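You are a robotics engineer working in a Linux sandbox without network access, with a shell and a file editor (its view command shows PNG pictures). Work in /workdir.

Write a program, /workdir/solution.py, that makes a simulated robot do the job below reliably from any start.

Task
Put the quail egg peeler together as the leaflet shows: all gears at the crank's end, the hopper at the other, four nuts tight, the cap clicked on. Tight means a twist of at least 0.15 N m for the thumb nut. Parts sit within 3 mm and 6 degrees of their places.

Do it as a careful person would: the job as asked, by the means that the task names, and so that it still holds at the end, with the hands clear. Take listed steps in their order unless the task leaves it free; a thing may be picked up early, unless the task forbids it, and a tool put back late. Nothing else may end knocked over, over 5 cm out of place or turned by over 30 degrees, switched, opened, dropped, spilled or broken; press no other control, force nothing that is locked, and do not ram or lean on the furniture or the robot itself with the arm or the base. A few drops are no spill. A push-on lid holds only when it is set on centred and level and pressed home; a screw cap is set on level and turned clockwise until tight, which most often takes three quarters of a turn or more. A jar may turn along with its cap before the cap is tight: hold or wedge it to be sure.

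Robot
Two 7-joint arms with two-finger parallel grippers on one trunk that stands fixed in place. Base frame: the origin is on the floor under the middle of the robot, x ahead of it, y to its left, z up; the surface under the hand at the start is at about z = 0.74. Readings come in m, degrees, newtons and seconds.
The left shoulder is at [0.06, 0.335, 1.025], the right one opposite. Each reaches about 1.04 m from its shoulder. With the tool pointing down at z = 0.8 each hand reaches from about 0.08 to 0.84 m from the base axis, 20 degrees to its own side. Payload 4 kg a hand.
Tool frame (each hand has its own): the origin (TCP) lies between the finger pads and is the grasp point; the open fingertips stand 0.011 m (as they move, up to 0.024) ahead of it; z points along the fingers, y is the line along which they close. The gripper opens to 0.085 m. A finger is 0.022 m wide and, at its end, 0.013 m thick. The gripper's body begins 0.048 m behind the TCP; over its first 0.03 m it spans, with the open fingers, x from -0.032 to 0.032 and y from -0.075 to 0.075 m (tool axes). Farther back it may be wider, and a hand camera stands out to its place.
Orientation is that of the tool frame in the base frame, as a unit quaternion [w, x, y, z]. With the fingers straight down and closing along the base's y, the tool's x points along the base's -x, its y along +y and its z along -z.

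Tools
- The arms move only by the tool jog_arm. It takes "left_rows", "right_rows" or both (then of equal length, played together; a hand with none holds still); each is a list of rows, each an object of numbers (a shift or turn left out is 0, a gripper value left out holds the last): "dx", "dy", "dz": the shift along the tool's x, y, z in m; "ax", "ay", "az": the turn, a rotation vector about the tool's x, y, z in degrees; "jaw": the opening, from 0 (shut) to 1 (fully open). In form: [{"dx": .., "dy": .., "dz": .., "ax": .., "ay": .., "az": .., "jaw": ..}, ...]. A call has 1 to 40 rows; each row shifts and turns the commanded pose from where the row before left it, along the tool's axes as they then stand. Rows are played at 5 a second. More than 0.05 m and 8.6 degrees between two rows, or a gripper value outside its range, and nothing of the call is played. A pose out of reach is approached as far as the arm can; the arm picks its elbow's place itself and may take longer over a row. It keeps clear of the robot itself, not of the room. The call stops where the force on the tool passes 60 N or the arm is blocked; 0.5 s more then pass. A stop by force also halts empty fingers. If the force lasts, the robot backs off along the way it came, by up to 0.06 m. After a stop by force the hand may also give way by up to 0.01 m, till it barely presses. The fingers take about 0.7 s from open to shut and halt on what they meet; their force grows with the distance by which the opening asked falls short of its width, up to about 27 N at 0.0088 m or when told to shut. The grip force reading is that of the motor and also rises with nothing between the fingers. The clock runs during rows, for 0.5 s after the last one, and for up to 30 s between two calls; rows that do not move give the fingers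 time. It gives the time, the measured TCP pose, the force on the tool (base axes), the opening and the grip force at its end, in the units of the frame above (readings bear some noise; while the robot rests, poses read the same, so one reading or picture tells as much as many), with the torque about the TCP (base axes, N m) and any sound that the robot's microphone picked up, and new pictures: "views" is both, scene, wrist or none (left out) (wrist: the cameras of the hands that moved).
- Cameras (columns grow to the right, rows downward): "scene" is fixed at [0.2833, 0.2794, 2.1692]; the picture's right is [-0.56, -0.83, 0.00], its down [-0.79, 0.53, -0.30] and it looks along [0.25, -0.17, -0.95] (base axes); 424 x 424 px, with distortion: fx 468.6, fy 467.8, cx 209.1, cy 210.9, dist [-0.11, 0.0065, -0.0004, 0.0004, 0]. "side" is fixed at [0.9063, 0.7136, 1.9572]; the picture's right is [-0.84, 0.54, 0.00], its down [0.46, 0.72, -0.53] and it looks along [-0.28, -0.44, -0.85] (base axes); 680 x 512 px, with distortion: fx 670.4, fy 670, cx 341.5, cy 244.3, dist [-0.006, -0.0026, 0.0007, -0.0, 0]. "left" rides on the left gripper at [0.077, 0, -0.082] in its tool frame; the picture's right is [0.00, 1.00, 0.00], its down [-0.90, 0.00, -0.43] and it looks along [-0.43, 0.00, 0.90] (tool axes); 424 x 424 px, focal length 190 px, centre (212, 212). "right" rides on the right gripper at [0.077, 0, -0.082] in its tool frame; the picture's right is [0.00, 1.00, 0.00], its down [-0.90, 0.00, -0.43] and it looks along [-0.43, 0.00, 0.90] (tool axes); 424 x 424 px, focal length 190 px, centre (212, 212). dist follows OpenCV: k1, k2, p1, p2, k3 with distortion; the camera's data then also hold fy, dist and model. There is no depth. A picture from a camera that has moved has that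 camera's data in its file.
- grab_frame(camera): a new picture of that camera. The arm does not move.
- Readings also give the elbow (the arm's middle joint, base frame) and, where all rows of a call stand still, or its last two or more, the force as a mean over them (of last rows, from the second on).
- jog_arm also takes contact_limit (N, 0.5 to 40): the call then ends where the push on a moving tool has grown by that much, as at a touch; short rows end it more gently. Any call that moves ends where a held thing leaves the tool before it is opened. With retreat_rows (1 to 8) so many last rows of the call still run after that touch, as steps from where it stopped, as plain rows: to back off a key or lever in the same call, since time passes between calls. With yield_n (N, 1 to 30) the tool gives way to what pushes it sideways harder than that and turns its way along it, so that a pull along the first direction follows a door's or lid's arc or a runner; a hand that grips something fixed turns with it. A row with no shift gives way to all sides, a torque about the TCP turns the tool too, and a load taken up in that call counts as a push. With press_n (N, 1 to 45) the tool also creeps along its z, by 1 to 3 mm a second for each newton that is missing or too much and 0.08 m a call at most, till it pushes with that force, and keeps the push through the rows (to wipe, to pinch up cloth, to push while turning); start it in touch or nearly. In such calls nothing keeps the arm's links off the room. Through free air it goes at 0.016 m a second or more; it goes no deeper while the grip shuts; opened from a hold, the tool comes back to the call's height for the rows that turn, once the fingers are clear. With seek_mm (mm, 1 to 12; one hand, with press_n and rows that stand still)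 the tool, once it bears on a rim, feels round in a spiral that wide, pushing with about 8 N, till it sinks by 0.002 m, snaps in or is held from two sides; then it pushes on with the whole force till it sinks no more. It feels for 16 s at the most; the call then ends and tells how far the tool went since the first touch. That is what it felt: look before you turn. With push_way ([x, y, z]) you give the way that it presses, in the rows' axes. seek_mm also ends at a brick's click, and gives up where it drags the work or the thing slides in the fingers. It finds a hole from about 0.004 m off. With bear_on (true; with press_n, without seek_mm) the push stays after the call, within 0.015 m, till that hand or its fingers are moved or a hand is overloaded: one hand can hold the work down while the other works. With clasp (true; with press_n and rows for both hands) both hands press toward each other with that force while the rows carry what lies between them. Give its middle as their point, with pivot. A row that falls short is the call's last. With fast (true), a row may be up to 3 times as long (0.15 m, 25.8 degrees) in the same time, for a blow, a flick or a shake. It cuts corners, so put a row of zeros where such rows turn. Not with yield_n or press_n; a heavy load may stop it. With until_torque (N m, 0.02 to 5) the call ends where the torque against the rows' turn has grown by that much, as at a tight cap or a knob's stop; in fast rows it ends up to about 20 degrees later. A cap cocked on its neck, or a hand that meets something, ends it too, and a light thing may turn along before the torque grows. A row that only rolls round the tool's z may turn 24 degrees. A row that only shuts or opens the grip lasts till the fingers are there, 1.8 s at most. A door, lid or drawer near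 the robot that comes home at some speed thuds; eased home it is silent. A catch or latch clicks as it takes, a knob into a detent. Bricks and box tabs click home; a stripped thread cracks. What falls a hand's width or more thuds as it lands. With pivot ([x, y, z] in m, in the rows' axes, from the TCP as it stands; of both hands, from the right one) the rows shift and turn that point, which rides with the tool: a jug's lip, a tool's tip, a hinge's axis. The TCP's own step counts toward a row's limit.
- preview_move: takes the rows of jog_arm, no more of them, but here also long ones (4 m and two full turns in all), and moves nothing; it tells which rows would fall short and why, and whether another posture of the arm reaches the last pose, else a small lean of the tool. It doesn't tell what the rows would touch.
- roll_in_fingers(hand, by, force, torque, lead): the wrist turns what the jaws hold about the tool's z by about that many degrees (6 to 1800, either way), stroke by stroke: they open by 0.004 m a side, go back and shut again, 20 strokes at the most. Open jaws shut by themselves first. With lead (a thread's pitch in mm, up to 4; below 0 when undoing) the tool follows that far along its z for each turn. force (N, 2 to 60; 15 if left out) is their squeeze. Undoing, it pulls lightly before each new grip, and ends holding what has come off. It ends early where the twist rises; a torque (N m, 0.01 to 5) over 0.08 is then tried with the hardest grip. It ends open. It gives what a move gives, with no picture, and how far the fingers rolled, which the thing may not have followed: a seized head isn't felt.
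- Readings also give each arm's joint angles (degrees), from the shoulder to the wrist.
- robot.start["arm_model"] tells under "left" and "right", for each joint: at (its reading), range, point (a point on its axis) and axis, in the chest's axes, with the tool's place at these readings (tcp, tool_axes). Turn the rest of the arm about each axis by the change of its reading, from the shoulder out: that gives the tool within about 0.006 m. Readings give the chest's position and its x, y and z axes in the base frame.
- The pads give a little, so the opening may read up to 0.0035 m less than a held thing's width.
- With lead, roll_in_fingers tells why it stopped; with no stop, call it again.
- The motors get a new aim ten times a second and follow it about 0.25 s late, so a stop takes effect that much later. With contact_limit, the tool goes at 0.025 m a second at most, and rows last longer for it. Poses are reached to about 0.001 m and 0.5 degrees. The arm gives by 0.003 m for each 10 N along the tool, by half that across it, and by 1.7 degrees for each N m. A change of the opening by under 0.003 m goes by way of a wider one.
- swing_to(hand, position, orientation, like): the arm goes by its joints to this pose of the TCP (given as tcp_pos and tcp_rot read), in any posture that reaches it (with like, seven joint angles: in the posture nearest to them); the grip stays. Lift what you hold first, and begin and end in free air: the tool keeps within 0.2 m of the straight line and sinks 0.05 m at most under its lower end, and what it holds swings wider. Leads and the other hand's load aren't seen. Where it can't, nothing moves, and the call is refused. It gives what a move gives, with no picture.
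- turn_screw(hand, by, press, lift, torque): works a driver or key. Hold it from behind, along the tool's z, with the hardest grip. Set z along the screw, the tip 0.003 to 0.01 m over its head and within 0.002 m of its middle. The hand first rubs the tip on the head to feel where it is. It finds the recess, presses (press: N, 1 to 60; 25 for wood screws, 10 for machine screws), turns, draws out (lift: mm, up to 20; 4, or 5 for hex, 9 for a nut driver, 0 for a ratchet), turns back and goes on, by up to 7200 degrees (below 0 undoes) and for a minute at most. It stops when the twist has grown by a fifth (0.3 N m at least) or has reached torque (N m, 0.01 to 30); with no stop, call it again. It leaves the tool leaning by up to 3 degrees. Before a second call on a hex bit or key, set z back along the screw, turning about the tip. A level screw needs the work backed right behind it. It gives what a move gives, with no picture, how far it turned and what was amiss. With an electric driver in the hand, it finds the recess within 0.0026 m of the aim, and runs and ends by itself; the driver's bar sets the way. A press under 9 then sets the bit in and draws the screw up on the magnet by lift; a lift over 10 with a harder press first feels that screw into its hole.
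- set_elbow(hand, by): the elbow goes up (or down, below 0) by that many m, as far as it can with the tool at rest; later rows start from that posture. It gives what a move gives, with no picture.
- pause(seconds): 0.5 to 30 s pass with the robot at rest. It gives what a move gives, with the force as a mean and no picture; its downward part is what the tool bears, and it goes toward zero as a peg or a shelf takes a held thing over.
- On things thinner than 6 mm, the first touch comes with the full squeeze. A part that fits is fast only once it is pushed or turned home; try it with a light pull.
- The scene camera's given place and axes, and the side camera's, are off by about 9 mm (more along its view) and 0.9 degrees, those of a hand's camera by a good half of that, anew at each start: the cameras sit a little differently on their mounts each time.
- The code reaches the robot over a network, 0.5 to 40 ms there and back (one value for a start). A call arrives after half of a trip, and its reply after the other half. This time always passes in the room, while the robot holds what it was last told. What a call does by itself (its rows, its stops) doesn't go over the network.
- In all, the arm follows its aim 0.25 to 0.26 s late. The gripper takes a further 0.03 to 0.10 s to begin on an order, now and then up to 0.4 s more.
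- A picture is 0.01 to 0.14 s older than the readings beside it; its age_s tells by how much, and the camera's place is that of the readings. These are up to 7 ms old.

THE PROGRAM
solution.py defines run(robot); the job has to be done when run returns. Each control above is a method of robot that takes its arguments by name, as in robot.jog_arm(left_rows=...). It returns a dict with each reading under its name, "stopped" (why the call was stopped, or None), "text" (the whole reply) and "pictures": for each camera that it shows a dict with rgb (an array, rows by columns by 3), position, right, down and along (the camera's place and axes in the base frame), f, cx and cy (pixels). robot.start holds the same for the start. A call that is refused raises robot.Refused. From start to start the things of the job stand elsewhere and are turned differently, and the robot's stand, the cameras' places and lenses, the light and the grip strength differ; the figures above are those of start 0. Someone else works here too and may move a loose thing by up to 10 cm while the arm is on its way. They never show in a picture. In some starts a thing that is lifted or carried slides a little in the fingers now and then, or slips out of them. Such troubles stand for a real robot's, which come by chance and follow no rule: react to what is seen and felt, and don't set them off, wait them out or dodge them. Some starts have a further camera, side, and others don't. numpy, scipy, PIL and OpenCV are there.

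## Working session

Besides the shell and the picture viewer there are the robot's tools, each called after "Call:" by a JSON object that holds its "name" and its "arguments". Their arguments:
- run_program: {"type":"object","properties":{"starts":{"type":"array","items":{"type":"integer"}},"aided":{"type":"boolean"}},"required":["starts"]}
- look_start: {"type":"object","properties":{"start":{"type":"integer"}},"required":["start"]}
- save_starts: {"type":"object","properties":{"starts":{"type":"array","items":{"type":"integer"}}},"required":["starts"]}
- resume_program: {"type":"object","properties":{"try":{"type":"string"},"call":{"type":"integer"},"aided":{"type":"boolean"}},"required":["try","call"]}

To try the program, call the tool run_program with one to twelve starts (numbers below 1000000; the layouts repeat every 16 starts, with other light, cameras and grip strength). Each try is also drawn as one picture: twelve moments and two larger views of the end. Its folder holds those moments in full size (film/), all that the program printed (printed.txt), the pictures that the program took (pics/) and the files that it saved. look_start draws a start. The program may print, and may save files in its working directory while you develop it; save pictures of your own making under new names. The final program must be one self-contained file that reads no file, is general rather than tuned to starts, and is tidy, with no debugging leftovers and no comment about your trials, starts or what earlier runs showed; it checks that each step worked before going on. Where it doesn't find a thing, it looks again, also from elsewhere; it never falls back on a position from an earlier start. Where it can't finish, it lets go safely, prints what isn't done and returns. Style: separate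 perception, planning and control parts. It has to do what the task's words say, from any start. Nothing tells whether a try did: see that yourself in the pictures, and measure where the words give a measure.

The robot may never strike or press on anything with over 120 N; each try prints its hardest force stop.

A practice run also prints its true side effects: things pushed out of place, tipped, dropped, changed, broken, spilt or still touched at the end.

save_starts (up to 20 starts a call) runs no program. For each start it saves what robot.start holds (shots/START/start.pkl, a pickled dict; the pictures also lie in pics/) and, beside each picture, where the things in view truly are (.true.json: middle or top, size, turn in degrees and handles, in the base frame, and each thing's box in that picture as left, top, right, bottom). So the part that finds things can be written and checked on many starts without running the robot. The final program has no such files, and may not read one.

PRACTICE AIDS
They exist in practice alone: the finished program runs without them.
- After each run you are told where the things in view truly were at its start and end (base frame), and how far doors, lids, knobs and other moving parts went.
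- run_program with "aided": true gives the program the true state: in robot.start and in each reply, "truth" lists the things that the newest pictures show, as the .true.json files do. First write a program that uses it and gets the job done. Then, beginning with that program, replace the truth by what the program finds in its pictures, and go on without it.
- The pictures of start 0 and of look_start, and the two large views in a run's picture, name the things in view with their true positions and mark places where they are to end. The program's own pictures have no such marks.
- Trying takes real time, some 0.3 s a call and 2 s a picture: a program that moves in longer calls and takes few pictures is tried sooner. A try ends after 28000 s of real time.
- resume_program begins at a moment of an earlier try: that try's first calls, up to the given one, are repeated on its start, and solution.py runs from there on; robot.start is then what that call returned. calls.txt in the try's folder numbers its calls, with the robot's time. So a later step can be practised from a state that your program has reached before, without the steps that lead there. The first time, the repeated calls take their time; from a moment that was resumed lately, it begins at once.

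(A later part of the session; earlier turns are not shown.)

```bash
cd /workdir; dev/mk.sh final; cat src/a_geometry.py src/b_shapes.py
```

```text
ok
"""Puts the quail egg peeler together in the order of its leaflet.

The file has five parts: geometry (poses and the shapes of the parts),
perception (fitting those shapes to the hand cameras' pictures), planning
(grips, reach and free room), control (moving the arms) and the job itself.
Lengths are in metres and angles in degrees; only the shapes are drawn in mm.
"""
import functools
import itertools
import math
from collections import namedtuple

import cv2
import numpy as np
from scipy.spatial.transform import Rotation

# =============================================================================
# Geometry
# =============================================================================

MM = 0.001
X, Y, Z = np.eye(3)
NEXT, LAST = np.array([1, 2, 0]), np.array([2, 0, 1])
DOWN = np.diag([-1.0, 1.0, -1.0])


def norm(v):
    """The length of a vector, or of each of many."""
    return np.sqrt(np.einsum('...k,...k', v, v))


def unit(v):
    v = np.asarray(v, float)
    return v / np.maximum(norm(v), 1e-12)[..., None]


def cross(a, b):
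    return a[..., NEXT] * b[..., LAST] - a[..., LAST] * b[..., NEXT]


def passes(start, end, middle):
    """How near the lines from some starts to some ends pass by some points."""
    line = end - start
    share = np.einsum('...k,...k', middle - start, line) / np.einsum('...k,...k', line, line)
    return norm(start + line * share.clip(0, 1)[..., None] - middle)


def turn(axis, degrees):
    """The rotation matrix about an axis."""
    return cv2.Rodrigues(unit(axis) * math.radians(degrees))[0]


def rotvec(rot):
    """The rotation vector of a matrix, in degrees."""
    return Rotation.from_matrix(rot).as_rotvec(degrees=True)


def angle(a, b):
    return math.degrees(math.acos(np.clip(unit(a) @ unit(b), -1, 1)))


def align(a, b):
    """The least rotation that takes the direction a to b."""
    axis = cross(a, b)
    if norm(axis) < 1e-9:
        axis = cross(a, X if abs(unit(a)[0]) < 0.9 else Y)
    return turn(axis, angle(a, b))


def heading(v):
    return math.degrees(math.atan2(v[1], v[0]))


def by_score(option):
    return option[0]


def wrap(degrees):
    return (degrees + 180) % 360 - 180


class Pose:
    """A rigid transform."""

    def __init__(self, pos=(0, 0, 0), rot=None):
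        self.pos = np.array(pos, float)
        self.rot = np.eye(3) if rot is None else np.array(rot, float)

    def __matmul__(self, other):
        return Pose(self.pos + self.rot @ other.pos, self.rot @ other.rot)

    def __call__(self, points):
        return np.asarray(points) @ self.rot.T + self.pos

    def inv(self):
        return Pose(-self.rot.T @ self.pos, self.rot.T)

    def shifted(self, by):
        return Pose(self.pos + by, self.rot)

    def turned(self, rot, about=None):
        about = self.pos if about is None else about
        return Pose(about + rot @ (self.pos - about), rot @ self.rot)

    def toward(self, other, share):
        step = cv2.Rodrigues(np.radians(rotvec(self.rot.T @ other.rot)) * share)[0]
        return Pose(self.pos + (other.pos - self.pos) * share, self.rot @ step)

    def gap(self, other):
        """Distance and angle to another pose."""
        return (float(norm(other.pos - self.pos)),
                float(norm(rotvec(self.rot.T @ other.rot))))


def at(x=0.0, y=0.0, z=0.0, yaw=0.0):
    """A level pose, given in mm."""
    return Pose(np.array([x, y, z]) * MM, turn(Z, yaw))


class Shape:
    """A union of convex solids, with sample points on its edges and its skin."""

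    def __init__(self):
        self.hulls, self.corners, self.hull_colour = [], [], []
        self.edges, self.limbs, self.skin = [], [], []

    def _solid(self, normals, points, corners, colour):
        normals = unit(normals)
        self.hulls.append(np.c_[normals, -(normals * points).sum(1) * MM])
        self.corners.append(np.array(corners) * MM)
        self.hull_colour.append(colour)

    def _edge(self, point, tangent, n1, n2, bevel, colour):
        self.edges.append([*(point * MM), *tangent, *n1, *n2, bevel * MM, len(self.hulls) - 1, colour])

    def _line(self, a, b, n1, n2, bevel, colour):
        length = norm(b - a)
        count = round(length / (4 if length < 60 else 6))
        for t in (np.arange(count) + 0.5) / max(count, 1):
            self._edge(a + (b - a) * t, (b - a) / length, n1, n2, bevel, colour)

    def _face(self, corners, normal, colour):
        a, u, v = corners[0], corners[1] - corners[0], corners[-1] - corners[0]
        sides = norm(u), norm(v)
        if min(sides) >= 5:
            nu, nv = (max(1, round(s / max(7, math.sqrt(sides[0] * sides[1]) / 7))) for s in sides)
            for i, j in itertools.product(range(nu), range(nv)):
                self.skin.append([*((a + u * (i + 0.5) / nu + v * (j + 0.5) / nv) * MM), *normal, colour])

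    def prism(self, outline, low, high, colour, axes=(X, Y, Z), bevel=0.4):
        """A convex, anticlockwise outline in the first two axes, drawn out along the third."""
        u, v, w = axes
        ring = np.array([a * u + b * v for a, b in outline])
        after = np.roll(ring, -1, 0)
        sides = unit(cross(after - ring, cross(u, v)))
        self._solid(np.r_[sides, [w, -w]], np.r_[ring, [w * high, w * low]],
                    np.r_[ring + w * low, ring + w * high], colour)
        for a, b, side, before in zip(ring, after, sides, np.roll(sides, 1, 0)):
            self._line(a + w * high, b + w * high, side, w, bevel, colour)
            self._line(a + w * low, b + w * low, side, -w, bevel, colour)
            self._line(a + w * low, a + w * high, side, before, bevel, colour)
            self._face([a + w * low, b + w * low, a + w * high], side, colour)
        inner = np.array([[f([p[k] for p in outline]) for k in (0, 1)] for f in (min, max)])
        (a0, b0), (a1, b1) = inner
        for level, normal in ((high, w), (low, -w)):
            self._face([a * u + b * v + w * level for a, b in ((a0, b0), (a1, b0), (a0, b1))], normal, colour)

    def box(self, xs, ys, zs, colour, **style):
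        (x0, x1), (y0, y1) = sorted(xs), sorted(ys)
        self.prism([(x0, y0), (x1, y0), (x1, y1), (x0, y1)], min(zs), max(zs), colour, **style)

    def _circle(self, centre, axis, radius, n1, n2, bevel, colour):
        """A round edge; its two normals are given as (outward, along the axis)."""
        for out in self._spokes(axis, int(np.clip(radius * 2.4, 12, 40))):
            self._edge(centre + out * radius, cross(axis, out), out * n1[0] + axis * n1[1],
                       out * n2[0] + axis * n2[1], bevel, colour)

    @staticmethod
    def _spokes(axis, count):
        u = unit(cross(axis, Y))
        t = np.arange(count)[:, None] * 2 * math.pi / count
        return np.cos(t) * u + np.sin(t) * cross(axis, u)

    def round(self, radii, span, colour, centre=(0, 0, 0), axis=Z, bore=0.0, rims=(True, True), bevel=0.4):
        """A cylinder or a cone, with one or two radii, over a span of its axis."""
        (r0, r1), (h0, h1), centre = np.broadcast_to(radii, 2), span, np.array(centre, float)
        slope = (r1 - r0) / (h1 - h0)
        side, spokes = unit([1, -slope]), self._spokes(axis, 12)
        low, high = centre + axis * h0, centre + axis * h1
        self._solid(np.r_[spokes * side[0] + axis * side[1], [axis, -axis]],
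                    np.r_[low + spokes * r0 * 0.96, [high, low]],
                    np.r_[low + spokes * r0, high + spokes * r1], colour)
        for end, radius, way, shown in ((low, r0, -1, rims[0]), (high, r1, 1, rims[1])):
            if shown:
                self._circle(end, axis, radius, side, (0, way), bevel, colour)
                if bore:
                    self._circle(end, axis, bore, (0, way), (0, way), 0, colour)
                if radius - bore > 3.5:
                    self.skin += [[*((end + s * (radius + bore) / 2) * MM), *(axis * way), colour] for s in spokes]
        count = max(2, round((h1 - h0) / 4))
        for k in range(count):
            t = (k + 0.5) / count
            mid, radius = low + (high - low) * t, r0 + (r1 - r0) * t
            self.limbs.append([*(mid * MM), *axis, radius * MM, slope, len(self.hulls) - 1, colour])
            if radius > 5 and k % 2 == count // 2 % 2:
                self.skin += [[*((mid + s * radius) * MM), *(s * side[0] + axis * side[1]), colour] for s in spokes]

    def hole(self, centre, axis, radius, colour):
        self._circle(np.array(centre, float), axis, radius, (0, 1), (0, 1), 0, colour)

    def finish(self):
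        """Freezes the shape and drops the samples that lie where two solids join."""
        self.planes = np.concatenate(self.hulls).astype(np.float32)
        self.firsts = np.cumsum([0] + [len(h) for h in self.hulls[:-1]])
        self.points = np.concatenate(self.corners)
        self.low, self.high = self.points.min(0), self.points.max(0)
        self.middle = (self.low + self.high) / 2
        self.radius = float(norm(self.points - self.middle).max())
        edges, skin, self.limbs = np.array(self.edges), np.array(self.skin), np.array(self.limbs).reshape(-1, 10)
        p, n1, n2 = edges[:, :3], edges[:, 6:9], edges[:, 9:12]
        joined = np.zeros(len(p), bool)
        for probe in (n1 - n2, n2 - n1, n1 + n2):
            inside = self.depths(p + unit(probe) * 0.4 * MM) < 0
            inside[np.arange(len(p)), edges[:, 13].astype(int)] = False
            joined |= (inside & (np.array(self.hull_colour) == edges[:, 14:15])).any(1)
        self.edges = edges[~joined]
        self.skin = skin[self.depths(skin[:, :3] + skin[:, 3:6] * MM).min(1) > 0]
        self.colour = np.bincount(self.skin[self.skin[:, 6] != CLEAR, 6].astype(int)).argmax()
        self.cloud = np.r_[self.points, self.edges[:, :3], self.skin[:, :3]]
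        return self

    def depths(self, points):
        """How far each point lies outside each solid (below 0: inside)."""
        heights = points.astype(np.float32) @ self.planes[:, :3].T + self.planes[:, 3]
        return np.maximum.reduceat(heights, self.firsts, axis=1)

    def near(self, point, reach):
        """Whether a point lies within reach of the shape's bounding box."""
        return norm(point - point.clip(self.low, self.high)) < reach

    def distance(self, points, limit):
        """How near the nearest of some points comes to the shape, up to a limit."""
        points = points[((points > self.low - limit) & (points < self.high + limit)).all(1)]
        return float(self.depths(points).min(initial=limit))

    def blocks(self, points, eye):
        """Which of the sight lines from the points to the eye pass through the shape."""
        near = passes(points, eye, self.middle) < self.radius
        hidden = np.zeros(len(points), bool)
        if near.any():
            height = points[near].astype(np.float32) @ self.planes[:, :3].T + self.planes[:, 3]
            rise = (eye - points[near]).astype(np.float32) @ self.planes[:, :3].T
            share = -height / np.where(np.abs(rise) < 1e-9, 1e-9, rise)
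            enter = np.maximum.reduceat(np.where(rise < -1e-9, share, 0), self.firsts, axis=1)
            leave = np.minimum.reduceat(np.where(rise < -1e-9, 1, share), self.firsts, axis=1)
            hidden[near] = (np.maximum(enter, 0) < np.minimum(leave, 1)).any(1)
        return hidden

    def outline(self, eye):
        """The edge samples that face an eye: points, tangents, outward ways, whether each is
        a silhouette, and the solids and colours they belong to."""
        e, m = self.edges, self.limbs
        p, t, n1, n2 = e[:, :3], e[:, 3:6], e[:, 6:9], e[:, 9:12]
        sight = unit(eye - p)
        f1, f2 = (n1 * sight).sum(1), (n2 * sight).sum(1)
        rim = np.minimum(f1, f2) < 0.03
        mid, across = unit(n1 + n2), unit(cross(t, sight))
        out = np.where(rim[:, None], across * np.sign((across * mid).sum(1))[:, None], mid)
        p = p + (out - mid / (mid * n1).sum(1)[:, None]) * e[:, 12:13]
        keep = (np.maximum(f1, f2) > 0.03) & (np.abs((t * sight).sum(1)) < 0.97)
        found = [(p[keep], t[keep], out[keep], rim[keep], e[keep, 13:15])]
        centre, axis, radius, slope = m[:, :3], m[:, 3:6], m[:, 6:7], m[:, 7:8]
        along = ((eye - centre) * axis).sum(1, keepdims=True)
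        flat = eye - centre - along * axis
        cos = (radius + slope * along) / np.maximum(norm(flat)[:, None], 1e-9)
        keep = np.abs(cos[:, 0]) < 0.85
        for way in (-1, 1):
            out = unit(flat) * cos + cross(axis, unit(flat)) * way * np.sqrt(np.clip(1 - cos ** 2, 0, 1))
            found.append(((centre + out * radius)[keep], unit(axis + slope * out)[keep], out[keep],
                          np.ones(keep.sum(), bool), m[keep, 8:10]))
        return [np.concatenate(column) for column in zip(*found)]


GREEN, YELLOW, WHITE, ORANGE, STEEL, BRASS, GOLD, CLEAR, BLUE, BLACK, RED, WOOD = range(12)
SIGNS = (-1, 1)
STUD_X, STUD_Y, STUD_TOP = 85.0, 68.0, 98.0
POST_X, POST_TOP, POST_FOOT = 124.0, 132.0, 60.0
FLOOR, RIM, RING_X = 10.0, 48.0, -40.0
TABLE, BOARD = 0.74, 0.008
RACK_MIDDLE = (0.046, 0, 0.026)  # of the shafts, on their board
RACK = {'roller': 0.0038, 'worm': 0.0038, 'bar': 0.008}  # how high over its board the rack holds them


def housing_shape():
    s = Shape()
    s.box((-110, 110), (-56, 56), (7, FLOOR), GREEN)
    for sx in SIGNS:
        s.box((-110, 110), (52 * sx, 55.8 * sx), (FLOOR, RIM), GREEN)
        s.box((106 * sx, 110 * sx), (-52, 52), (FLOOR, RIM), GREEN)
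        s.box((-70, 70), (57.3 * sx, 61 * sx), (40, 54.5), GREEN)
        for sy in SIGNS:
            for rib in (76.5, 93.5):
                s.box(((rib - 2) * sx, (rib + 2) * sx), (46.2 * sy, 52 * sy), (FLOOR, RIM), GREEN)
            s.box((74 * sx, 96 * sx), (56 * sy, 78 * sy), (3.6, RIM), GREEN, bevel=3)
            s.round(12.9, (0, 3.6), BLACK, (STUD_X * sx, STUD_Y * sy, 0), rims=(True, False))
            s.round(2.85, (RIM, STUD_TOP), STEEL, (STUD_X * sx, STUD_Y * sy, 0), rims=(False, True), bevel=1.8)
    s.box((110, 140), (-18, 18), (4, POST_FOOT), GREEN, bevel=3.5)
    s.round(3.9, (POST_FOOT, POST_TOP), STEEL, (POST_X, 0, 0), rims=(False, True), bevel=2.2)
    return s.finish()


def basket_shape():
    s = Shape()
    s.box((-73, 73), (-50.5, 50.5), (0, 3), YELLOW)
    for way in SIGNS:
        s.box((-73, 73), (47.7 * way, 50.5 * way), (3, 22), YELLOW)
        s.box((70.2 * way, 73 * way), (-47.7, 47.7), (3, 22), YELLOW)
    s.box((-25, 25), (-4.6, 4.6), (3, 34), YELLOW, bevel=1)
    return s.finish()


def plate_shape():
    s = Shape()
    s.box((-51.5, 51.5), (-6, 6), (0, 45.5), WHITE)
    s.box((-23.6, 23.6), (-6, 6), (45.5, 53.5), WHITE)
    for a, b, foot in ((-51.5, -30.4, 45.5), (-23.6, -3.4, 53.5), (3.4, 23.6, 53.5), (30.4, 51.5, 45.5)):
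        left, right = (2 if abs(end) > 50 else 3 for end in (a, b))
        s.prism([(a, foot), (b, foot), (b, 66 - right), (b - right, 66), (a + left, 66), (a, 66 - left)],
                -6, 6, WHITE, axes=(X, Z, Y))
    return s.finish()


def shaft_shape(colour, radius):
    s = Shape()
    s.round(radius, (-76, 76), colour, axis=X, bevel=1)
    s.round(3, (-96, -76), STEEL, axis=X, rims=(True, False))
    s.round(3, (76, 94), STEEL, axis=X, rims=(False, False))
    s.round(14.2, (94, 102), BLACK, axis=X)
    return s.finish()


def bar_shape():
    s = Shape()
    s.prism([(-74, -9), (74, -9), (78, -5), (78, 5), (74, 9), (-74, 9), (-78, 5), (-78, -5)], 0, 8, STEEL)
    for way in SIGNS:
        s.hole((STUD_Y * way, 0, 8), Z, 3.7, STEEL)
        s.hole((STUD_Y * way, 0, 0), -Z, 3.7, STEEL)
    return s.finish()


def nut_shape():
    s = Shape()
    s.round(7.7, (0, 4), BRASS, bore=3.7, rims=(True, False), bevel=0.8)
    s.round(11.6, (4, 14), BRASS, bore=3.7)
    return s.finish()


NUT_FLIP = at(z=18) @ Pose(rot=turn(X, 180))  # leaves the wheel where it is


def hood_shape():
    s = Shape()
    s.box((-73.5, 73.5), (-56, 56), (49.2, 52.2), CLEAR)
    for way in SIGNS:
        s.box((-73.5, 73.5), (52.7 * way, 56 * way), (0, 49.2), CLEAR)
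    s.round(23, (52.2, 68), WHITE, (RING_X, 0, 0), bore=18.1)
    return s.finish()


def hopper_shape():
    s = Shape()
    s.round(17.1, (0, 15.5), BLUE, rims=(True, False))
    s.round((22, 29), (15.5, 36), BLUE, rims=(True, False))
    s.round(29, (36, 46.8), BLUE, bore=26, rims=(False, True))
    return s.finish()


def gear_shape():
    s = Shape()
    s.round(9.7, (0, 22), BLACK, bore=4.6, rims=(True, False))
    s.round(25.8, (22, 27), BLACK)
    s.round(9.8, (27, 48), BLACK, bore=4.6, rims=(False, True))
    return s.finish()


def crank_shape():
    s = Shape()
    s.round(10.8, (0, 14), RED, bore=4.4)
    s.box((8, 60), (-6.7, 6.7), (0, 6), RED)
    s.round(8.8, (6, 35.5), RED, (52, 0, 0), rims=(False, True))
    s.round((8.8, 5), (35.5, 38), RED, (52, 0, 0), rims=(False, False))
    return s.finish()


def cap_shape():
    s = Shape()
    s.round(9, (0, 14.2), WHITE)
    s.hole((0, 0, 0), -Z, 4.4, WHITE)
    s.round((9, 5.1), (14.2, 17.2), WHITE, rims=(False, True))
    return s.finish()


def board_shape():
    s = Shape()
    s.box((-164, 164), (-124, 124), (0, BOARD / MM), WOOD)
    return s.finish()


def rails_shape():
    """What holds the bars, the shafts and the plates on their board."""
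    s = Shape()
    for way in SIGNS:
        s.box((-110, -30), (44.5 * way, 51.5 * way), (8, 15.5), WOOD)
        s.box((-18, 110), (81 * way, 89 * way), (8, 29), WOOD)
        s.box((132, 154), (20 * way, 104 * way), (8, 17), WOOD)
    return s.finish()


CAMERA = Pose((0.077, 0, -0.082), turn(Y, -25.5) @ turn(Z, 90))


def finger_tip(width):
    """How far the fingertips stand ahead of the TCP at an opening."""
    return math.sqrt(0.0575 ** 2 - (width / 2 - 0.0057) ** 2) - 0.033


@functools.lru_cache(maxsize=None)
def gripper_shape(opening, margin=0, camera=False):
    """The gripper in its tool frame at an opening in mm, grown by a margin in mm."""
    s, half, tip, m = Shape(), opening / 2, finger_tip(opening * MM) / MM, margin

    def link(a, b, radius, reach):
        ring = [(np.array(end) + (radius + m) * np.array([math.cos(t), math.sin(t)]))
                for end in (a, b) for t in np.arange(8) * math.pi / 4]
        s.prism(cv2.convexHull(np.float32(ring))[:, 0].astype(float), -reach - m, reach + m, BLACK, axes=(Y, Z, X))

    for way in SIGNS:
        s.box((-11 - m, 11 + m), (half * way, (half + 7 + m) * way), (tip - 38, tip + m), BLACK)
        s.box((-8 - m, 8 + m), (half * way, (half + 13 + m) * way), (tip - 45, tip - 1 + m), BLACK)
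        inner, outer = ((half + 7.5) * way, tip - 44.5), ((half + 25.5) * way, tip - 51)
        link(inner, outer, 6.5, 13.5)
        link(inner, (13.2 * way, -77.5), 6, 19.5)
        link(outer, ((55 + half / 6) * way, -63.5 - half * 0.56), 6.5, 13.5)
    s.box((-32 - m, 32 + m), (-42 - m, 42 + m), (-140, -63 + m), BLACK)
    if camera:
        s.box((32, 100), (-45, 45), (-135, -65), BLACK)
        s.box((-48, 48), (-48, 48), (-300, -140), BLACK)
    return s.finish()


SHAPES = {'housing': housing_shape(), 'basket': basket_shape(), 'plate': plate_shape(),
          'roller': shaft_shape(ORANGE, 10), 'worm': shaft_shape(WHITE, 10.5), 'bar': bar_shape(),
          'nut': nut_shape(), 'hood': hood_shape(), 'hopper': hopper_shape(), 'gear': gear_shape(),
          'crank': crank_shape(), 'cap': cap_shape(), 'board': board_shape(), 'rails': rails_shape()}

# The axis about which a round part may be turned freely, and the parts that look the same half turned.
ROUND = {'roller': X, 'worm': X, 'nut': Z, 'hopper': Z, 'gear': Z, 'cap': Z}
TWO_WAY = ('basket', 'plate', 'bar', 'board')
# The parts that topple, with their own directions that may then point down; each is a step from those before it.
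RESTS = {kind: [turn(Y, -tilt) @ -Z for tilt in tilts] for kind, tilts in (
    ('nut', (0, 90, 47, 180)), ('cap', (0, 90, 141.5, 180)), ('hopper', (0, 72.3, 180)), ('gear', (0, 54.7)))}
RESTS.update(crank=[-Z, Y, -Y], plate=[-Z, X, Y])
# How far short of a rest such a part may be let go, and still fall into it.
BASINS = {'nut': 20, 'cap': 20, 'hopper': 14, 'gear': 6, 'crank': 14, 'plate': 0}
```

```bash
cd /workdir; cat src/c_vision.py
```

```text
# =============================================================================
# Perception
# =============================================================================

# The ranges of hue, saturation and value in which the parts' colours show.
PAINTS = {GREEN: ((68, 125), (0.18, 0.6), (0.15, 1)), YELLOW: ((37, 52), (0.48, 1), (0.3, 1)),
          WHITE: ((15, 70), (0, 0.26), (0.5, 1)), ORANGE: ((10, 18), (0.58, 1), (0.25, 1)),
          STEEL: ((-180, 180), (0, 0.15), (0.4, 1)), BRASS: ((36, 70), (0.1, 1), (0.28, 1)),
          GOLD: ((40, 62), (0.36, 1), (0.2, 1)), BLUE: ((200, 235), (0.33, 1), (0.1, 0.8)),
          BLACK: ((-180, 180), (0, 0.3), (0, 0.52)), RED: ((-5, 13), (0.48, 1), (0.22, 1)),
          WOOD: ((15, 32), (0.33, 0.75), (0.15, 0.9))}
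# The ratings from which a sighting is worth a closer look, is taken for true, and leaves no doubt
# about a large part or a small one.
POSSIBLE, CONVINCING, SURE, PLAIN = 0.4, 0.55, 0.68, 0.77


class Body:
    """A thing of a known kind; its pose counts from the room, a hand or another body."""

    def __init__(self, kind, pose, parent=None):
        self.kind, self.shape, self.pose, self.parent = kind, SHAPES[kind], pose, parent

    @property
    def held(self):
        return isinstance(self.parent, str)

    def place(self, tools=None):
        """The pose in the base frame, given the poses of the hands."""
        return self.pose if self.parent is None else self.frame(tools) @ self.pose

    def attach(self, parent, tools=None):
        """Gives the body another parent and leaves it where it is."""
        place, self.parent = self.place(tools), parent
        self.pose = self.frame(tools).inv() @ place

    def frame(self, tools=None):
        if self.parent is None:
            return Pose()
        return tools[self.parent] if self.held else self.parent.place(tools)


class View:
    """A hand camera's picture, with the state of both hands when it was taken."""

    def __init__(self, picture, hand, tools, widths, mounts):
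        self.hand, self.tools, self.mounts = hand, dict(tools), mounts
        self.image = cv2.GaussianBlur(picture['rgb'].astype(np.float32), (0, 0), 0.6)
        u, _, vt = np.linalg.svd(np.c_[picture['right'], picture['down'], picture['along']])
        self.given = Pose(picture['position'], u @ vt)
        self.focal, self.centre = picture['f'], np.array([picture['cx'], picture['cy']]) - 0.5
        self.size = np.array(self.image.shape[1::-1])
        self.grippers = [(gripper_shape(round(widths[h] / MM), 1), tools[h]) for h in tools]
        self.layers = {}

    @property
    def camera(self):
        return self.given @ self.mounts[self.hand]

    def project(self, points):
        """Pixels and depths of points of the base frame."""
        camera = self.camera
        local = (points - camera.pos) @ camera.rot
        depth = np.maximum(local[..., 2], 1e-3)
        return local[..., :2] / depth[..., None] * self.focal + self.centre, depth

    def rays(self, pixels):
        flat = (np.asarray(pixels, float) - self.centre) / self.focal
        return unit(np.concatenate([flat, np.ones(flat.shape[:-1] + (1,))], -1) @ self.camera.rot.T)

    def sees(self, points, bodies):
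        """Which points lie in the picture with neither a body nor a gripper before them."""
        pixels, depth = self.project(points)
        seen = (depth > 0.02) & (pixels > 3).all(1) & (pixels < self.size - 4).all(1)
        if not seen.any():
            return seen
        eye, middle = self.camera.pos, points[seen].mean(0)
        things = [(b.shape, b.place(self.tools)) for b in bodies]
        if self.gripper_cover()[tuple(pixels[seen].astype(int).T // 8)].any():
            things += self.grippers
        gaps = passes(middle, eye, np.array([pose(shape.middle) for shape, pose in things]).reshape(-1, 3))
        for (shape, pose), gap in zip(things, gaps - norm(points[seen] - middle).max()):
            if gap < shape.radius:
                seen[seen] = ~shape.blocks((points[seen] - pose.pos) @ pose.rot, (eye - pose.pos) @ pose.rot)
        return seen

    def gripper_cover(self):
        """A coarse map, by columns and rows, of where the grippers may show."""
        if 'grippers' not in self.layers:
            grid = np.mgrid[4:self.size[0] + 4:8, 4:self.size[1] + 4:8]
            eye = self.camera.pos
            far = eye + self.rays(grid.reshape(2, -1).T)
            covered = sum(shape.blocks(pose.inv()(far), pose.inv()(eye)) for shape, pose in self.grippers)
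            self.layers['grippers'] = cv2.dilate(np.uint8(covered.reshape(grid.shape[1:])), np.ones((7, 7)))
        return self.layers['grippers']

    def read(self, layer, pixels):
        """The values of a picture-sized layer at pixels given as rows by columns by 2."""
        return cv2.remap(layer, pixels.astype(np.float32), None, cv2.INTER_LINEAR, borderMode=cv2.BORDER_REPLICATE)

    def paint(self, colour, shaded=False):
        """A layer that tells how well each pixel goes with a colour, from 0 to 1."""
        if (colour, shaded) not in self.layers:
            hue, sat, value = np.moveaxis(cv2.cvtColor(self.image / 255, cv2.COLOR_RGB2HSV), 2, 0)
            hues, sats, values = PAINTS[colour]
            off = [(np.abs(wrap(hue - np.mean(hues))) - np.ptp(hues) / 2) * np.maximum(sat - 0.06, 0) / 2.5,
                   np.maximum(sats[0] - sat, sat - sats[1]) / 0.06,
                   np.maximum(values[0] * (0.5 if shaded else 1) - value, value - values[1]) / 0.08]
            layer = np.exp(-sum(np.maximum(o, 0) ** 2 for o in off) / 2)
            if colour == BRASS:  # it shines almost white, but never far from a golden patch
                layer = np.maximum(layer, 0.8 * (self.image.min(2) > 225)) * cv2.dilate(self.paint(GOLD), np.ones((15, 15)))
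            self.layers[colour, shaded] = layer.astype(np.float32)
        return self.layers[colour, shaded]

    def ridges(self, reach):
        """Eight layers that tell how clear an edge of each direction is within reach pixels."""
        if ('ridges', reach) not in self.layers:
            gx, gy = (cv2.Sobel(self.image, cv2.CV_32F, *order) / 8 for order in ((1, 0), (0, 1)))
            total, layers = (gx * gx + gy * gy).sum(2) + 1e-3, []
            for t in np.arange(8) * math.pi / 8:
                energy = ((gx * math.cos(t) + gy * math.sin(t)) ** 2).sum(2)
                clear = np.minimum(np.sqrt(energy) / 9, 1) * (energy / total) ** 3
                layers.append(sum(cv2.dilate(clear, np.ones((2 * r + 1, 2 * r + 1))) for r in (reach // 2, reach)) / 2)
            self.layers['ridges', reach] = np.array(layers)
        return self.layers['ridges', reach]

    def skin(self, body, others):
        """The skin samples of a body that the view shows: points in the body's frame, and colours."""
        pose, skin = body.place(self.tools), body.shape.skin
        eye = pose.inv()(self.camera.pos)
        skin = skin[((unit(eye - skin[:, :3]) * skin[:, 3:6]).sum(1) > 0.25) & (skin[:, 6] != CLEAR)]
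        skin = skin[self.sees(pose(skin[:, :3] + skin[:, 3:6] * MM), [body] + [b for b in others if b is not body])]
        return skin[:, :3], skin[:, 6].astype(int)


class Trace:
    """The edge samples of one body that one view shows, and the picture's edges near them."""

    def __init__(self, view, body, others):
        self.view, self.body = view, body
        pose = body.place(view.tools)
        points, tangents, out, rim, owner = body.shape.outline(pose.inv()(view.camera.pos))
        seen = view.sees(pose(points + out * 1.3 * MM), [body])
        lifted = pose(points[seen] + out[seen] * 0.5 * MM) + Z * 1.5 * MM  # off whatever the body stands on
        seen[seen] = view.sees(lifted, [b for b in others if b is not body])
        self.share = seen.mean() if len(seen) else 0.0
        self.points, self.tangents, self.out = points[seen], tangents[seen], out[seen]
        self.rim, self.solid, self.colour = rim[seen], owner[seen, 0].astype(int), owner[seen, 1].astype(int)

    def __len__(self):
        return len(self.points)

    def lay(self):
        """The samples' pixels, and their normals in the picture, pointing off the body."""
        pose = self.body.place(self.view.tools)
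        pixels, ahead, aside = (self.view.project(pose(self.points + step * 1e-4))[0]
                                for step in (0, self.tangents, self.out))
        normals = unit((ahead - pixels)[:, ::-1] * [1, -1])
        return pixels, normals * np.where(((aside - pixels) * normals).sum(1) < 0, -1, 1)[:, None]

    def weights(self):
        """How much each sample tells: a silhouette more than a fold, a rare direction more than a common one."""
        normals, plain = self.lay()[1], np.where(self.rim, 1, 0.4)
        weights = plain / (np.exp((normals @ normals.T - 1) * 12) @ plain + 1) ** 0.7
        return weights * plain.sum() / weights.sum()

    def search(self, reach):
        """Finds the three best colour steps across each sample, up to reach pixels away."""
        self.pixels, self.normals = self.lay()
        steps = np.arange(-reach - 1, reach + 1.01, 0.5)
        line = self.pixels[:, None] + self.normals[:, None] * steps[:, None]
        along = (self.normals[:, ::-1] * [1, -1])[:, None]
        profile = sum(self.view.read(self.view.image, line + along * k) for k in (-1, 0, 1)) / 3
        slope = norm(profile[:, 2:] - profile[:, :-2])
        before, here, after = slope[:, :-2], slope[:, 1:-1], slope[:, 2:]
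        strength = np.where((here > before) & (here >= after) & (here > 4), here, 0)
        offset = steps[2:-2] + 0.25 * (after - before) / np.maximum(2 * here - before - after, 1e-6)
        best = np.argsort(-strength, axis=1)[:, :3]
        self.offsets = np.take_along_axis(offset, best, 1)
        strength = np.take_along_axis(strength, best, 1)
        self.strengths = np.minimum(strength / 20, 1) * np.sqrt(strength / np.maximum(strength[:, :1], 1e-6))

    def errors(self, scale):
        """Each sample's distance to its likeliest edge, its weight, and its place as the camera has it."""
        camera = self.view.camera
        local = (self.body.place(self.view.tools)(self.points) - camera.pos) @ camera.rot
        pixels = local[:, :2] / local[:, 2:] * self.view.focal + self.view.centre
        misses = self.offsets - ((pixels - self.pixels) * self.normals).sum(1)[:, None]
        weights = self.strengths / (1 + (misses / scale) ** 2) ** 2
        rows, best = np.arange(len(self)), weights.argmax(1)
        return misses[rows, best], weights[rows, best] * np.where(self.rim, 1, 0.5), local


def fit(views, bodies, slack, others=(), reaches=(5, 3, 2), mount_slack=None):
    """Moves the bodies till their edges lie on those of the pictures.

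    slack gives, for each body, how far it may shift (mm) and turn (degrees) about the axes of
    its frame. With mount_slack the cameras' places on their mounts are fitted as well.
    """
    hands = sorted({v.hand for v in views}) if mount_slack else []
    mounts = views[0].mounts
    scales = np.repeat([MM, math.radians(1)], 3)
    prior = np.concatenate([1 / (np.array(s) * scales) ** 2 for s in list(slack) + [mount_slack] * len(hands)])
    gone = np.zeros(len(prior))
    scene = list(bodies) + [b for b in others if b not in bodies]
    for reach in reaches:
        traces = [(k, Trace(v, b, scene)) for k, b in enumerate(bodies) for v in views]
        traces = [(k, t) for k, t in traces if len(t)]
        for _, trace in traces:
            trace.search(reach)
        for scale in np.array([1, 0.7, 0.5, 0.4, 0.35]) * reach:
            normal, pull = np.diag(prior), -prior * gone
            for k, trace in traces:
                view, body = trace.view, trace.body
                miss, weight, local = trace.errors(scale)
                rate = np.c_[trace.normals, -(trace.normals * local[:, :2]).sum(1) / local[:, 2]]
                rate *= view.focal / local[:, 2:]
                shift = rate @ view.camera.rot.T @ body.frame(view.tools).rot
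                lever = (trace.points - body.shape.middle) @ body.pose.rot.T
                rows, columns = np.c_[shift, cross(lever, shift)], np.arange(6) + 6 * k
                if hands:
                    rows = np.c_[rows, -rate, -cross(local, rate)]
                    columns = np.r_[columns, np.arange(6) + 6 * (len(bodies) + hands.index(view.hand))]
                normal[np.ix_(columns, columns)] += rows.T @ (rows * weight[:, None])
                pull[columns] += rows.T @ (weight * miss)
            step = np.linalg.solve(normal, pull)
            gone += step
            step = step.reshape(-1, 6)
            for body, move in zip(bodies, step):
                spin = cv2.Rodrigues(move[3:])[0]
                body.pose = body.pose.turned(spin, body.pose(body.shape.middle)).shifted(move[:3])
            for hand, move in zip(hands, step[len(bodies):]):
                mounts[hand] = mounts[hand] @ Pose(move[:3], cv2.Rodrigues(move[3:])[0])


def support(views, body, others=()):
    """The share of the body's visible outline that lies on edges, and the number of samples."""
    hits = count = 0
    for view in views:
        trace = Trace(view, body, others)
        if len(trace):
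            trace.search(2)
            weight = trace.weights()
            hits += weight @ (np.minimum(trace.strengths * 2, 1) * np.exp(-trace.offsets ** 2 / 2)).max(1)
            count += weight.sum()
    return hits / max(count, 1), count
```

```bash
cd /workdir; cat src/d_search.py
```

```text
def colouring(views, body, others=()):
    """The share of the body's visible skin that has its colour; small patches count for more."""
    shares = {}
    for view in views:
        points, colours = view.skin(body, others)
        pixels = view.project(body.place(view.tools)(points))[0]
        for colour in set(colours):
            spots = pixels[None, colours == colour]
            glare = 0.5 * (view.read(view.image, spots)[0].min(1) > 225) * (colour != BRASS)
            shares.setdefault(colour, []).extend(np.maximum(view.read(view.paint(colour, body.held), spots)[0], glare))
    weights = [len(s) ** 0.5 for s in shares.values()]
    return (0.5 + sum(np.mean(s) * w for s, w in zip(shares.values(), weights))) / (1 + sum(weights))


def likeness(views, body, others=()):
    """How much the pictures look like the body at its place, from 0 to 1."""
    share, count = support(views, body, others)
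    few = 0.03 * (len(body.shape.edges) + 2 * len(body.shape.limbs))
    share /= 0.88 if body.kind in ('worm', 'gear') else 1  # a thread or teeth make the outline wavy
    return share * count / (count + few) * min(0.3 + 0.85 * colouring(views, body, others), 1)


def bleeding(views, body, others=()):
    """The share of the body's silhouette beyond which its colour goes on, as it does on a patch of something else."""
    shares = []
    for view in views:
        trace, (points, colours) = Trace(view, body, others), view.skin(body, others)
        points = points[colours == body.shape.colour]
        if trace.rim.sum() >= 3 and len(points) >= 3:
            pixels, normals = trace.lay()
            inner, outer = (view.read(view.image, spots[None])[0] + 8 for spots in (
                view.project(body.place(view.tools)(points))[0], (pixels + normals * 3.5)[trace.rim]))
            inner, outer = (np.c_[rgb / rgb.sum(1, keepdims=True) / 0.03, np.log(rgb.sum(1)) / 0.45]
                            for rgb in (inner, outer))
            shares.extend(np.exp(-((outer - np.median(inner, 0)) ** 2).sum(1) / 2))
    return np.mean(shares) if shares else 0.0


def merit(views, body, others=()):
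    """The likeness of a loose body, lessened where it does not stand out from what is round it."""
    return likeness(views, body, others) * (1 - np.clip(bleeding(views, body, others) - 0.25, 0, 0.6))


def boss_shows(views, nut, others):
    """The share of a boss's edges that show on the top of a nut that is taken to be upright."""
    twin = Body('nut', nut.pose @ NUT_FLIP, nut.parent)
    (share, count), (twin_share, twin_count) = (support(views, body, others) for body in (nut, twin))
    return (twin_share * twin_count - share * count) / max(twin_count - count, 5)


def settle_side(views, nut, others):
    """Settles, from close views, which side of a nut that lies about level is up."""
    if nut.pose.rot[2, 2] < 0:
        nut.pose = nut.pose @ NUT_FLIP
    if boss_shows(views, nut, others) > 0.33:
        nut.pose = nut.pose @ NUT_FLIP


def refit(views, body, others, slack, wide_slack=None, moves=(), margin=0.05, least=0.0):
    """Fits a body near its pose and, if that is not convincing, more freely and from the other poses to
    which some moves lead; these must be better by a margin and reach a least likeness. Returns its likeness."""
    before = body.pose
    fit(views, [body], [slack], others)
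    best = likeness(views, body, others), body.pose
    if wide_slack and best[0] < 0.8:
        bar = max(best[0] + margin, least)
        for move in [Pose(), *moves]:
            body.pose = before.turned(move.rot, before(body.shape.middle)).shifted(move.pos)
            fit(views, [body], [wide_slack], others, reaches=(8, 5, 3, 2))
            rating = likeness(views, body, others)
            if rating > bar:
                bar, best = rating, (rating, body.pose)
            if rating > 0.82:
                break
    rating, body.pose = best
    return rating


def fit_mount(views, housing):
    """Fits the housing and the mount of the camera that took some views of it, beginning at several
    depths of the mount. Returns how well the worst of the views then agrees."""
    hand, mounts, start = views[0].hand, views[0].mounts, housing.pose
    best = 0.0, start, Pose()
    for depth in (0, -10, 10):
        housing.pose, mounts[hand] = start, at(z=depth)
        for reaches in ((10, 7, 5, 3), (7, 5, 3, 2), (3, 2, 2)):
            fit(views, [housing], [(5, 5, 1, 0.3, 0.3, 2)], reaches=reaches, mount_slack=(5, 5, 8, 0.6, 0.6, 0.4))
        best = max(best, (min(support([v], housing)[0] for v in views), housing.pose, mounts[hand]), key=by_score)
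        if best[0] > 0.78:
            break
    agreement, housing.pose, mounts[hand] = best
    return agreement


def resting(kind, down, ground):
    """The pose of a thing that lies on the ground with one of its own directions pointing down."""
    rot = align(down, -Z)
    return Pose(Z * (ground - (SHAPES[kind].points @ rot[2]).min()), rot)


def tilt_of(body):
    return angle(body.pose.rot[:, 2], Z)


def is_level(body):
    return tilt_of(body) < 1.5


def nearest_rest(body):
    """The rank of the rest that is nearest to how a body lies, and its own direction that then points down."""
    down = -body.pose.rot[2]
    yaws = (heading(down),) if ROUND.get(body.kind) is Z else (0, 180) if body.kind in TWO_WAY else (0,)
    rests = [(rank, turn(Z, yaw) @ rest) for rank, rest in enumerate(RESTS.get(body.kind, [-Z])) for yaw in yaws]
    return min(rests, key=lambda rest: angle(rest[1], down))


def level(views, body, scene):
    """Sets a body to rest, and on its ground if that is near, unless the pictures speak against it."""
    if ROUND.get(body.kind) is X:
        axis = body.pose.rot[:, 0]
        across = unit(cross(Z, axis))
        body.pose = Pose(body.pose.pos, np.c_[axis, across, cross(axis, across)])
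    others, free, middle = scene.bodies(), body.pose, body.pose(body.shape.middle)
    rating, down = likeness(views, body, others), free.rot @ nearest_rest(body)[1]

    def drop_to(height):
        return TABLE + height - body.pose(body.shape.points)[:, 2].min()

    if angle(down, -Z) < (25 if body.kind == 'bar' else 12):
        edge = scene.off_boards(middle)
        astride = abs(edge) < 0.6 * body.shape.radius and np.ptp(np.sign(scene.off_boards(free(body.shape.points))))
        body.pose = free.turned(align(down, -Z), middle)
        drops = [drop_to(h) for h in [BOARD + RACK.get(body.kind, 0), BOARD] * int(edge < 0.01) + [0] * int(edge > -0.01)]
        drop = drops[0] if edge < -0.01 and drops[0] > -0.006 else min(drops, key=abs)
        grounded = -0.006 < drop < 0.012
        body.pose = body.pose.shifted(Z * drop * grounded)
        fit(views, [body], [(3, 3, 0.01 if grounded else 2, 0.001, 0.001, 3)], others)
        if likeness(views, body, others) > rating - (0.03 if astride else 0.12):
            return
        body.pose = free
    drop, sight = min(drop_to(0), drop_to(BOARD), key=abs), middle - views[-1].camera.pos
    body.pose = free.shifted(sight * drop / sight[2])
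    if abs(drop) > 0.004 or likeness(views, body, others) < rating - 0.04:
        body.pose = free


def spread(items, count):
    """The indices of at most so many items, evenly spaced."""
    return np.linspace(0, len(items) - 1, min(count, len(items))).astype(int)


def edge_scores(trace, shifts, reach):
    """How well a trace lies on the picture's edges, within reach pixels, for each of some shifts of its body."""
    view, chosen = trace.view, spread(trace, 90)
    normals, weight = trace.lay()[1][chosen], trace.weights()[chosen]
    way = np.round(np.arctan2(normals[:, 1], normals[:, 0]) * 8 / math.pi).astype(int) % 8
    points = shifts[:, None] + trace.body.pose(trace.points[chosen])
    column, row = np.moveaxis(np.round(view.project(points)[0]).clip(0, view.size - 1).astype(int), 2, 0)
    return view.ridges(reach)[way, row, column] @ weight / weight.sum()


def chase(views, body, others):
    """Finds a body that has been shifted over the table, and perhaps turned. Returns its likeness."""
    start, shifts, options = body.pose, np.mgrid[-0.12:0.121:0.003, -0.12:0.121:0.003, :1].reshape(3, -1).T, []
    for yaw in range(-24, 25, 4):
        body.pose = start.turned(turn(Z, yaw))
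        traces = [Trace(view, body, others) for view in views]
        scores = sum((edge_scores(trace, shifts, 2) for trace in traces if len(trace)), np.zeros(len(shifts)))
        for _ in range(3):
            options.append((scores.max(), body.pose.shifted(shifts[scores.argmax()])))
            scores[norm(shifts - shifts[scores.argmax()]) < 0.012] = 0
    best = 0.0, start
    for _, body.pose in sorted(options, key=lambda option: -option[0])[:14]:
        fit(views, [body], [(8, 8, 0.3, 0.05, 0.05, 6)], others, reaches=(8, 5, 3, 2))
        best = max(best, (likeness(views, body, others), body.pose), key=by_score)
    rating, body.pose = best
    return rating


def scan(view, kind, rest, allowed, others, block=40, budget=100):
    """Slides and turns a resting thing through a view. Returns scores with their poses."""
    shape, eye = SHAPES[kind], view.camera.pos
    skin = shape.skin[shape.skin[:, 6] == shape.colour]
    rank = norm(skin[:, :3] - skin[:, :3].mean(0)) - 0.05 * skin[:, 3:6] @ rest.rot[2]
    anchor = rest(skin[rank.argmin(), :3])
    size = shape.radius * view.focal / max(eye[2] - anchor[2], 0.05)
    step, paint = int(np.clip(size / 16, 1.5, 6) + 0.5), view.paint(shape.colour)
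    upright = abs(rest.rot[2, 2]) > 0.99
    span = 1 if upright and ROUND.get(kind) is Z else 180 if upright and kind in TWO_WAY else 360
    yaws = np.arange(0, span, np.clip(110 * step / size, 5, 30))

    pixels = np.mgrid[:view.size[0]:step, :view.size[1]:step].reshape(2, -1).T
    pixels = pixels[cv2.dilate(paint, np.ones((3, 3)))[pixels[:, 1], pixels[:, 0]] > 0.6]
    for known in (b for b in others if b.kind in (kind, 'basket', 'plate') and not b.held):
        corners, depths = view.project(known.place()(known.shape.points))
        if depths.min() > 0.02:
            pixels = pixels[beyond(cv2.convexHull(np.float32(corners))[:, 0], pixels) > 3]
    rays = view.rays(pixels)
    spots = eye + rays * (anchor[2] - eye[2]) / np.minimum(rays[:, 2:], -1e-3)
    keep = (rays[:, 2] < -0.45) & allowed(spots)
    keep[keep] = view.sees(spots[keep], [b for b in others if b.kind not in ('board', 'hood')])
    cells, spots = pixels[keep] // block @ [1, 100], spots[keep]
    inner = rest(skin[spread(skin, 20), :3]) - anchor
    ways = np.array([turn(Z, t) @ X for t in range(0, 360, 30)])
    outer = (rest(shape.points) - anchor)[(rest(shape.points) @ ways.T).argmax(0)] + ways * 0.008
    outer = np.r_[outer, (outer + np.roll(outer, 1, 0)) / 2] * [1, 1, 0]

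    def tints(places, probes):
        return view.read(paint, view.project(places[:, None] + probes)[0]).mean(1)

    options = []
    for cell, yaw in itertools.product(np.unique(cells), yaws):
        places, spin = spots[cells == cell], turn(Z, yaw)
        some = places[spread(places, 90)]
        options.append(((tints(some, inner @ spin.T) - 0.5 * tints(some, outer @ spin.T)).max(), places, spin))
    found = []
    for _, places, spin in sorted(options, key=lambda o: -o[0])[:budget]:
        tint = tints(places, inner @ spin.T)
        places, tint = places[tint > 0.45], tint[tint > 0.45]
        if not len(places):
            continue
        middle = places.mean(0)
        trace = Trace(view, Body(kind, Pose(middle - spin @ (anchor - rest.pos), spin @ rest.rot)), ())
        if len(trace) < 8:
            continue
        scores = edge_scores(trace, places - middle, step) * np.sqrt(tint) * trace.share ** 0.3
        found.append((scores.max(), trace.body.pose.shifted(places[scores.argmax()] - middle)))
    return found


def alike(kind, a, b, distance, degrees):
    """Whether two poses of a kind of thing look the same, within some bounds."""
    middle, axis = SHAPES[kind].middle, ROUND.get(kind)
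    if axis is not None:
        turned = angle(a.rot @ axis, b.rot @ axis)
    else:
        turned = min(a.gap(b @ at(yaw=yaw))[1] for yaw in ((0, 180) if kind in TWO_WAY else (0,)))
    return norm(a(middle) - b(middle)) < distance and turned < degrees


def coincides(body, others):
    """Whether the body would share its room with another one."""
    points = body.place()(body.shape.skin[:, :3] - body.shape.skin[:, 3:6] * 2 * MM)
    for other in others:
        if other is not body and other.kind != 'board' and not other.held:
            inside = other.shape.depths(other.place().inv()(points)).min(1) < 0
            if inside.mean() > 0.12 or (other.kind == body.kind and alike(body.kind, body.pose, other.place(), 0.015, 181)):
                return True
    return False


def search(views, kind, allowed, others, count=1, witnesses=(), down=-Z):
    """The bodies of a kind that the views show where allowed, best first, each with its merit.
    The witnesses are further views in which they are fitted and judged."""
    ground, slack = (TABLE, (8, 8, 3, 1, 1, 6)) if kind == 'housing' else (TABLE + BOARD, (6, 6, 5, 3, 3, 6))
    guesses = []
    for view in views:
        taken = []
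        for score, pose in sorted(scan(view, kind, resting(kind, down, ground), allowed, others), key=lambda f: -f[0]):
            if len(taken) < 2 * count + 4 and not any(alike(kind, pose, p, 0.012, 15) for _, p in taken):
                taken.append((score, pose))
        guesses += taken
    rated, views = [], list(views) + list(witnesses)
    for _, pose in sorted(guesses, key=lambda g: -g[0]):
        body, plain = Body(kind, pose), [b for rating, b in rated if rating > PLAIN]
        if len(rated) >= (3 + count if len(plain) >= count else 10 + 5 * count):
            break
        if not (coincides(body, plain) or any(alike(kind, pose, b.pose, 0.008, 8) and r > 0.6 for r, b in rated)):
            fit(views, [body], [slack], others, reaches=(8, 5, 3, 2))
            rated.append((merit(views, body, others), body))
    best = []
    for rating, body in sorted(rated, key=lambda r: -r[0]):
        if not coincides(body, list(others) + [b for _, b in best]):
            best.append((rating, body))
    return best


def find_boards(views, cell=0.004):
    """The two boards: oblongs of their size with wood inside and none around them."""
    x, y = np.meshgrid(np.arange(0.15, 1.05, cell), np.arange(-0.7, 0.8, cell))
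    grid = np.stack([x, y, np.full(x.shape, TABLE + BOARD)], -1)
    wood = np.zeros(x.shape, np.float32)
    for view in views:
        pixels = view.project(grid)[0]
        seen = ((pixels > 0) & (pixels < view.size - 1)).all(2) & (view.rays(pixels)[..., 2] < -0.5)
        wood = np.maximum(wood, view.read(view.paint(WOOD), pixels) * seen)
    u, v = np.mgrid[-60:61, -60:61][::-1] * cell
    scores, yaws = [], range(-90, 90, 2)
    for yaw in yaws:
        local = np.stack([u, v, 0 * u], -1) @ turn(Z, yaw)
        beyond = (np.abs(local) - SHAPES['board'].high)[..., :2].max(2)
        inside, border, around = beyond < 0, (beyond < 0) & (beyond > -0.02), (beyond > 0.002) & (beyond < 0.02)
        kernel = inside / inside.sum() + border / border.sum() - 3 * around / around.sum()
        scores.append(cv2.filter2D(wood, -1, kernel.astype(np.float32), borderType=cv2.BORDER_CONSTANT))
    scores, boards = np.array(scores), []
    while len(boards) < 2 and scores.max() > 0.4:
        k, row, column = np.unravel_index(scores.argmax(), scores.shape)
        boards.append(Body('board', Pose((x[row, column], y[row, column], TABLE), turn(Z, yaws[k]))))
        scores[:, np.hypot(x - x[row, column], y - y[row, column]) < 0.3] = 0
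    return boards


def outline_of(*placed):
    """The convex outline, seen from above, of some shapes with their poses."""
    return cv2.convexHull(np.float32(np.concatenate([pose(shape.points)[:, :2] for shape, pose in placed])))[:, 0]


def beyond(outline, points):
    """How far points lie outside a convex outline (below 0: inside)."""
    normals = unit((np.roll(outline, -1, 0) - outline)[:, ::-1] * [1, -1])
    normals *= np.sign(((outline - outline.mean(0)) * normals).sum(1))[:, None]
    return (np.asarray(points)[..., :2] @ normals.T - (outline * normals).sum(1)).max(-1)


class Scene:
    """What is known of the things on the table."""

    def __init__(self):
        self.housing, self.boards, self.rails, self.parts, self.bench = None, [], None, [], None

    def bodies(self, *without):
        return [b for b in [self.housing] + self.boards + self.parts if b is not None and b not in without]

    def standing(self, *without):
        """All that may be in the way of a hand."""
        return [b for b in self.bodies(*without) + [self.rails] if b is not None and not b.held]

    def loose(self, kind=None):
        return [b for b in self.parts if b.parent is None and kind in (None, b.kind)]

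    def fitted(self, kind):
        return [b for b in self.parts if b.parent is self.housing and b.kind == kind]

    def off_boards(self, points):
        """How far points lie outside the nearer board (below 0: over it)."""
        return np.min([beyond(outline_of((b.shape, b.pose)), points) for b in self.boards], axis=0)

    def mark_bench(self):
        """Outlines the stretch of the table that is sure to be there, since things stand on it."""
        points = [b.pose(b.shape.points) for b in self.boards] + [b.pose([b.shape.middle]) for b in self.loose()]
        self.bench = cv2.convexHull(np.float32(np.concatenate(points)[:, :2]))[:, 0]

    def mark_rails(self):
        """Puts the rails on the board, and the way round, that suits the shafts or the rails' last place."""
        shafts = self.loose('roller') + self.loose('worm')
        marks = [self.rails.pose(RACK_MIDDLE)] if self.rails else [shaft.pose.pos for shaft in shafts]
        self.rails = Body('rails', min((board.pose @ at(yaw=yaw) for board in self.boards for yaw in (0, 180)),
                                       key=lambda pose: sum(norm(pose(RACK_MIDDLE) - mark) for mark in marks)))

    def behind(self, points):
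        """How far points lie behind the boards, where other things stand."""
        return points[..., 0] - max(b.pose(b.shape.points)[:, 0].max() for b in self.boards)

    def near_bench(self, margin):
        """A test for the places on the bench, or within a margin before or beside it."""
        return lambda points: (beyond(self.bench, points) < margin) & (self.behind(points) < 0.015)
```

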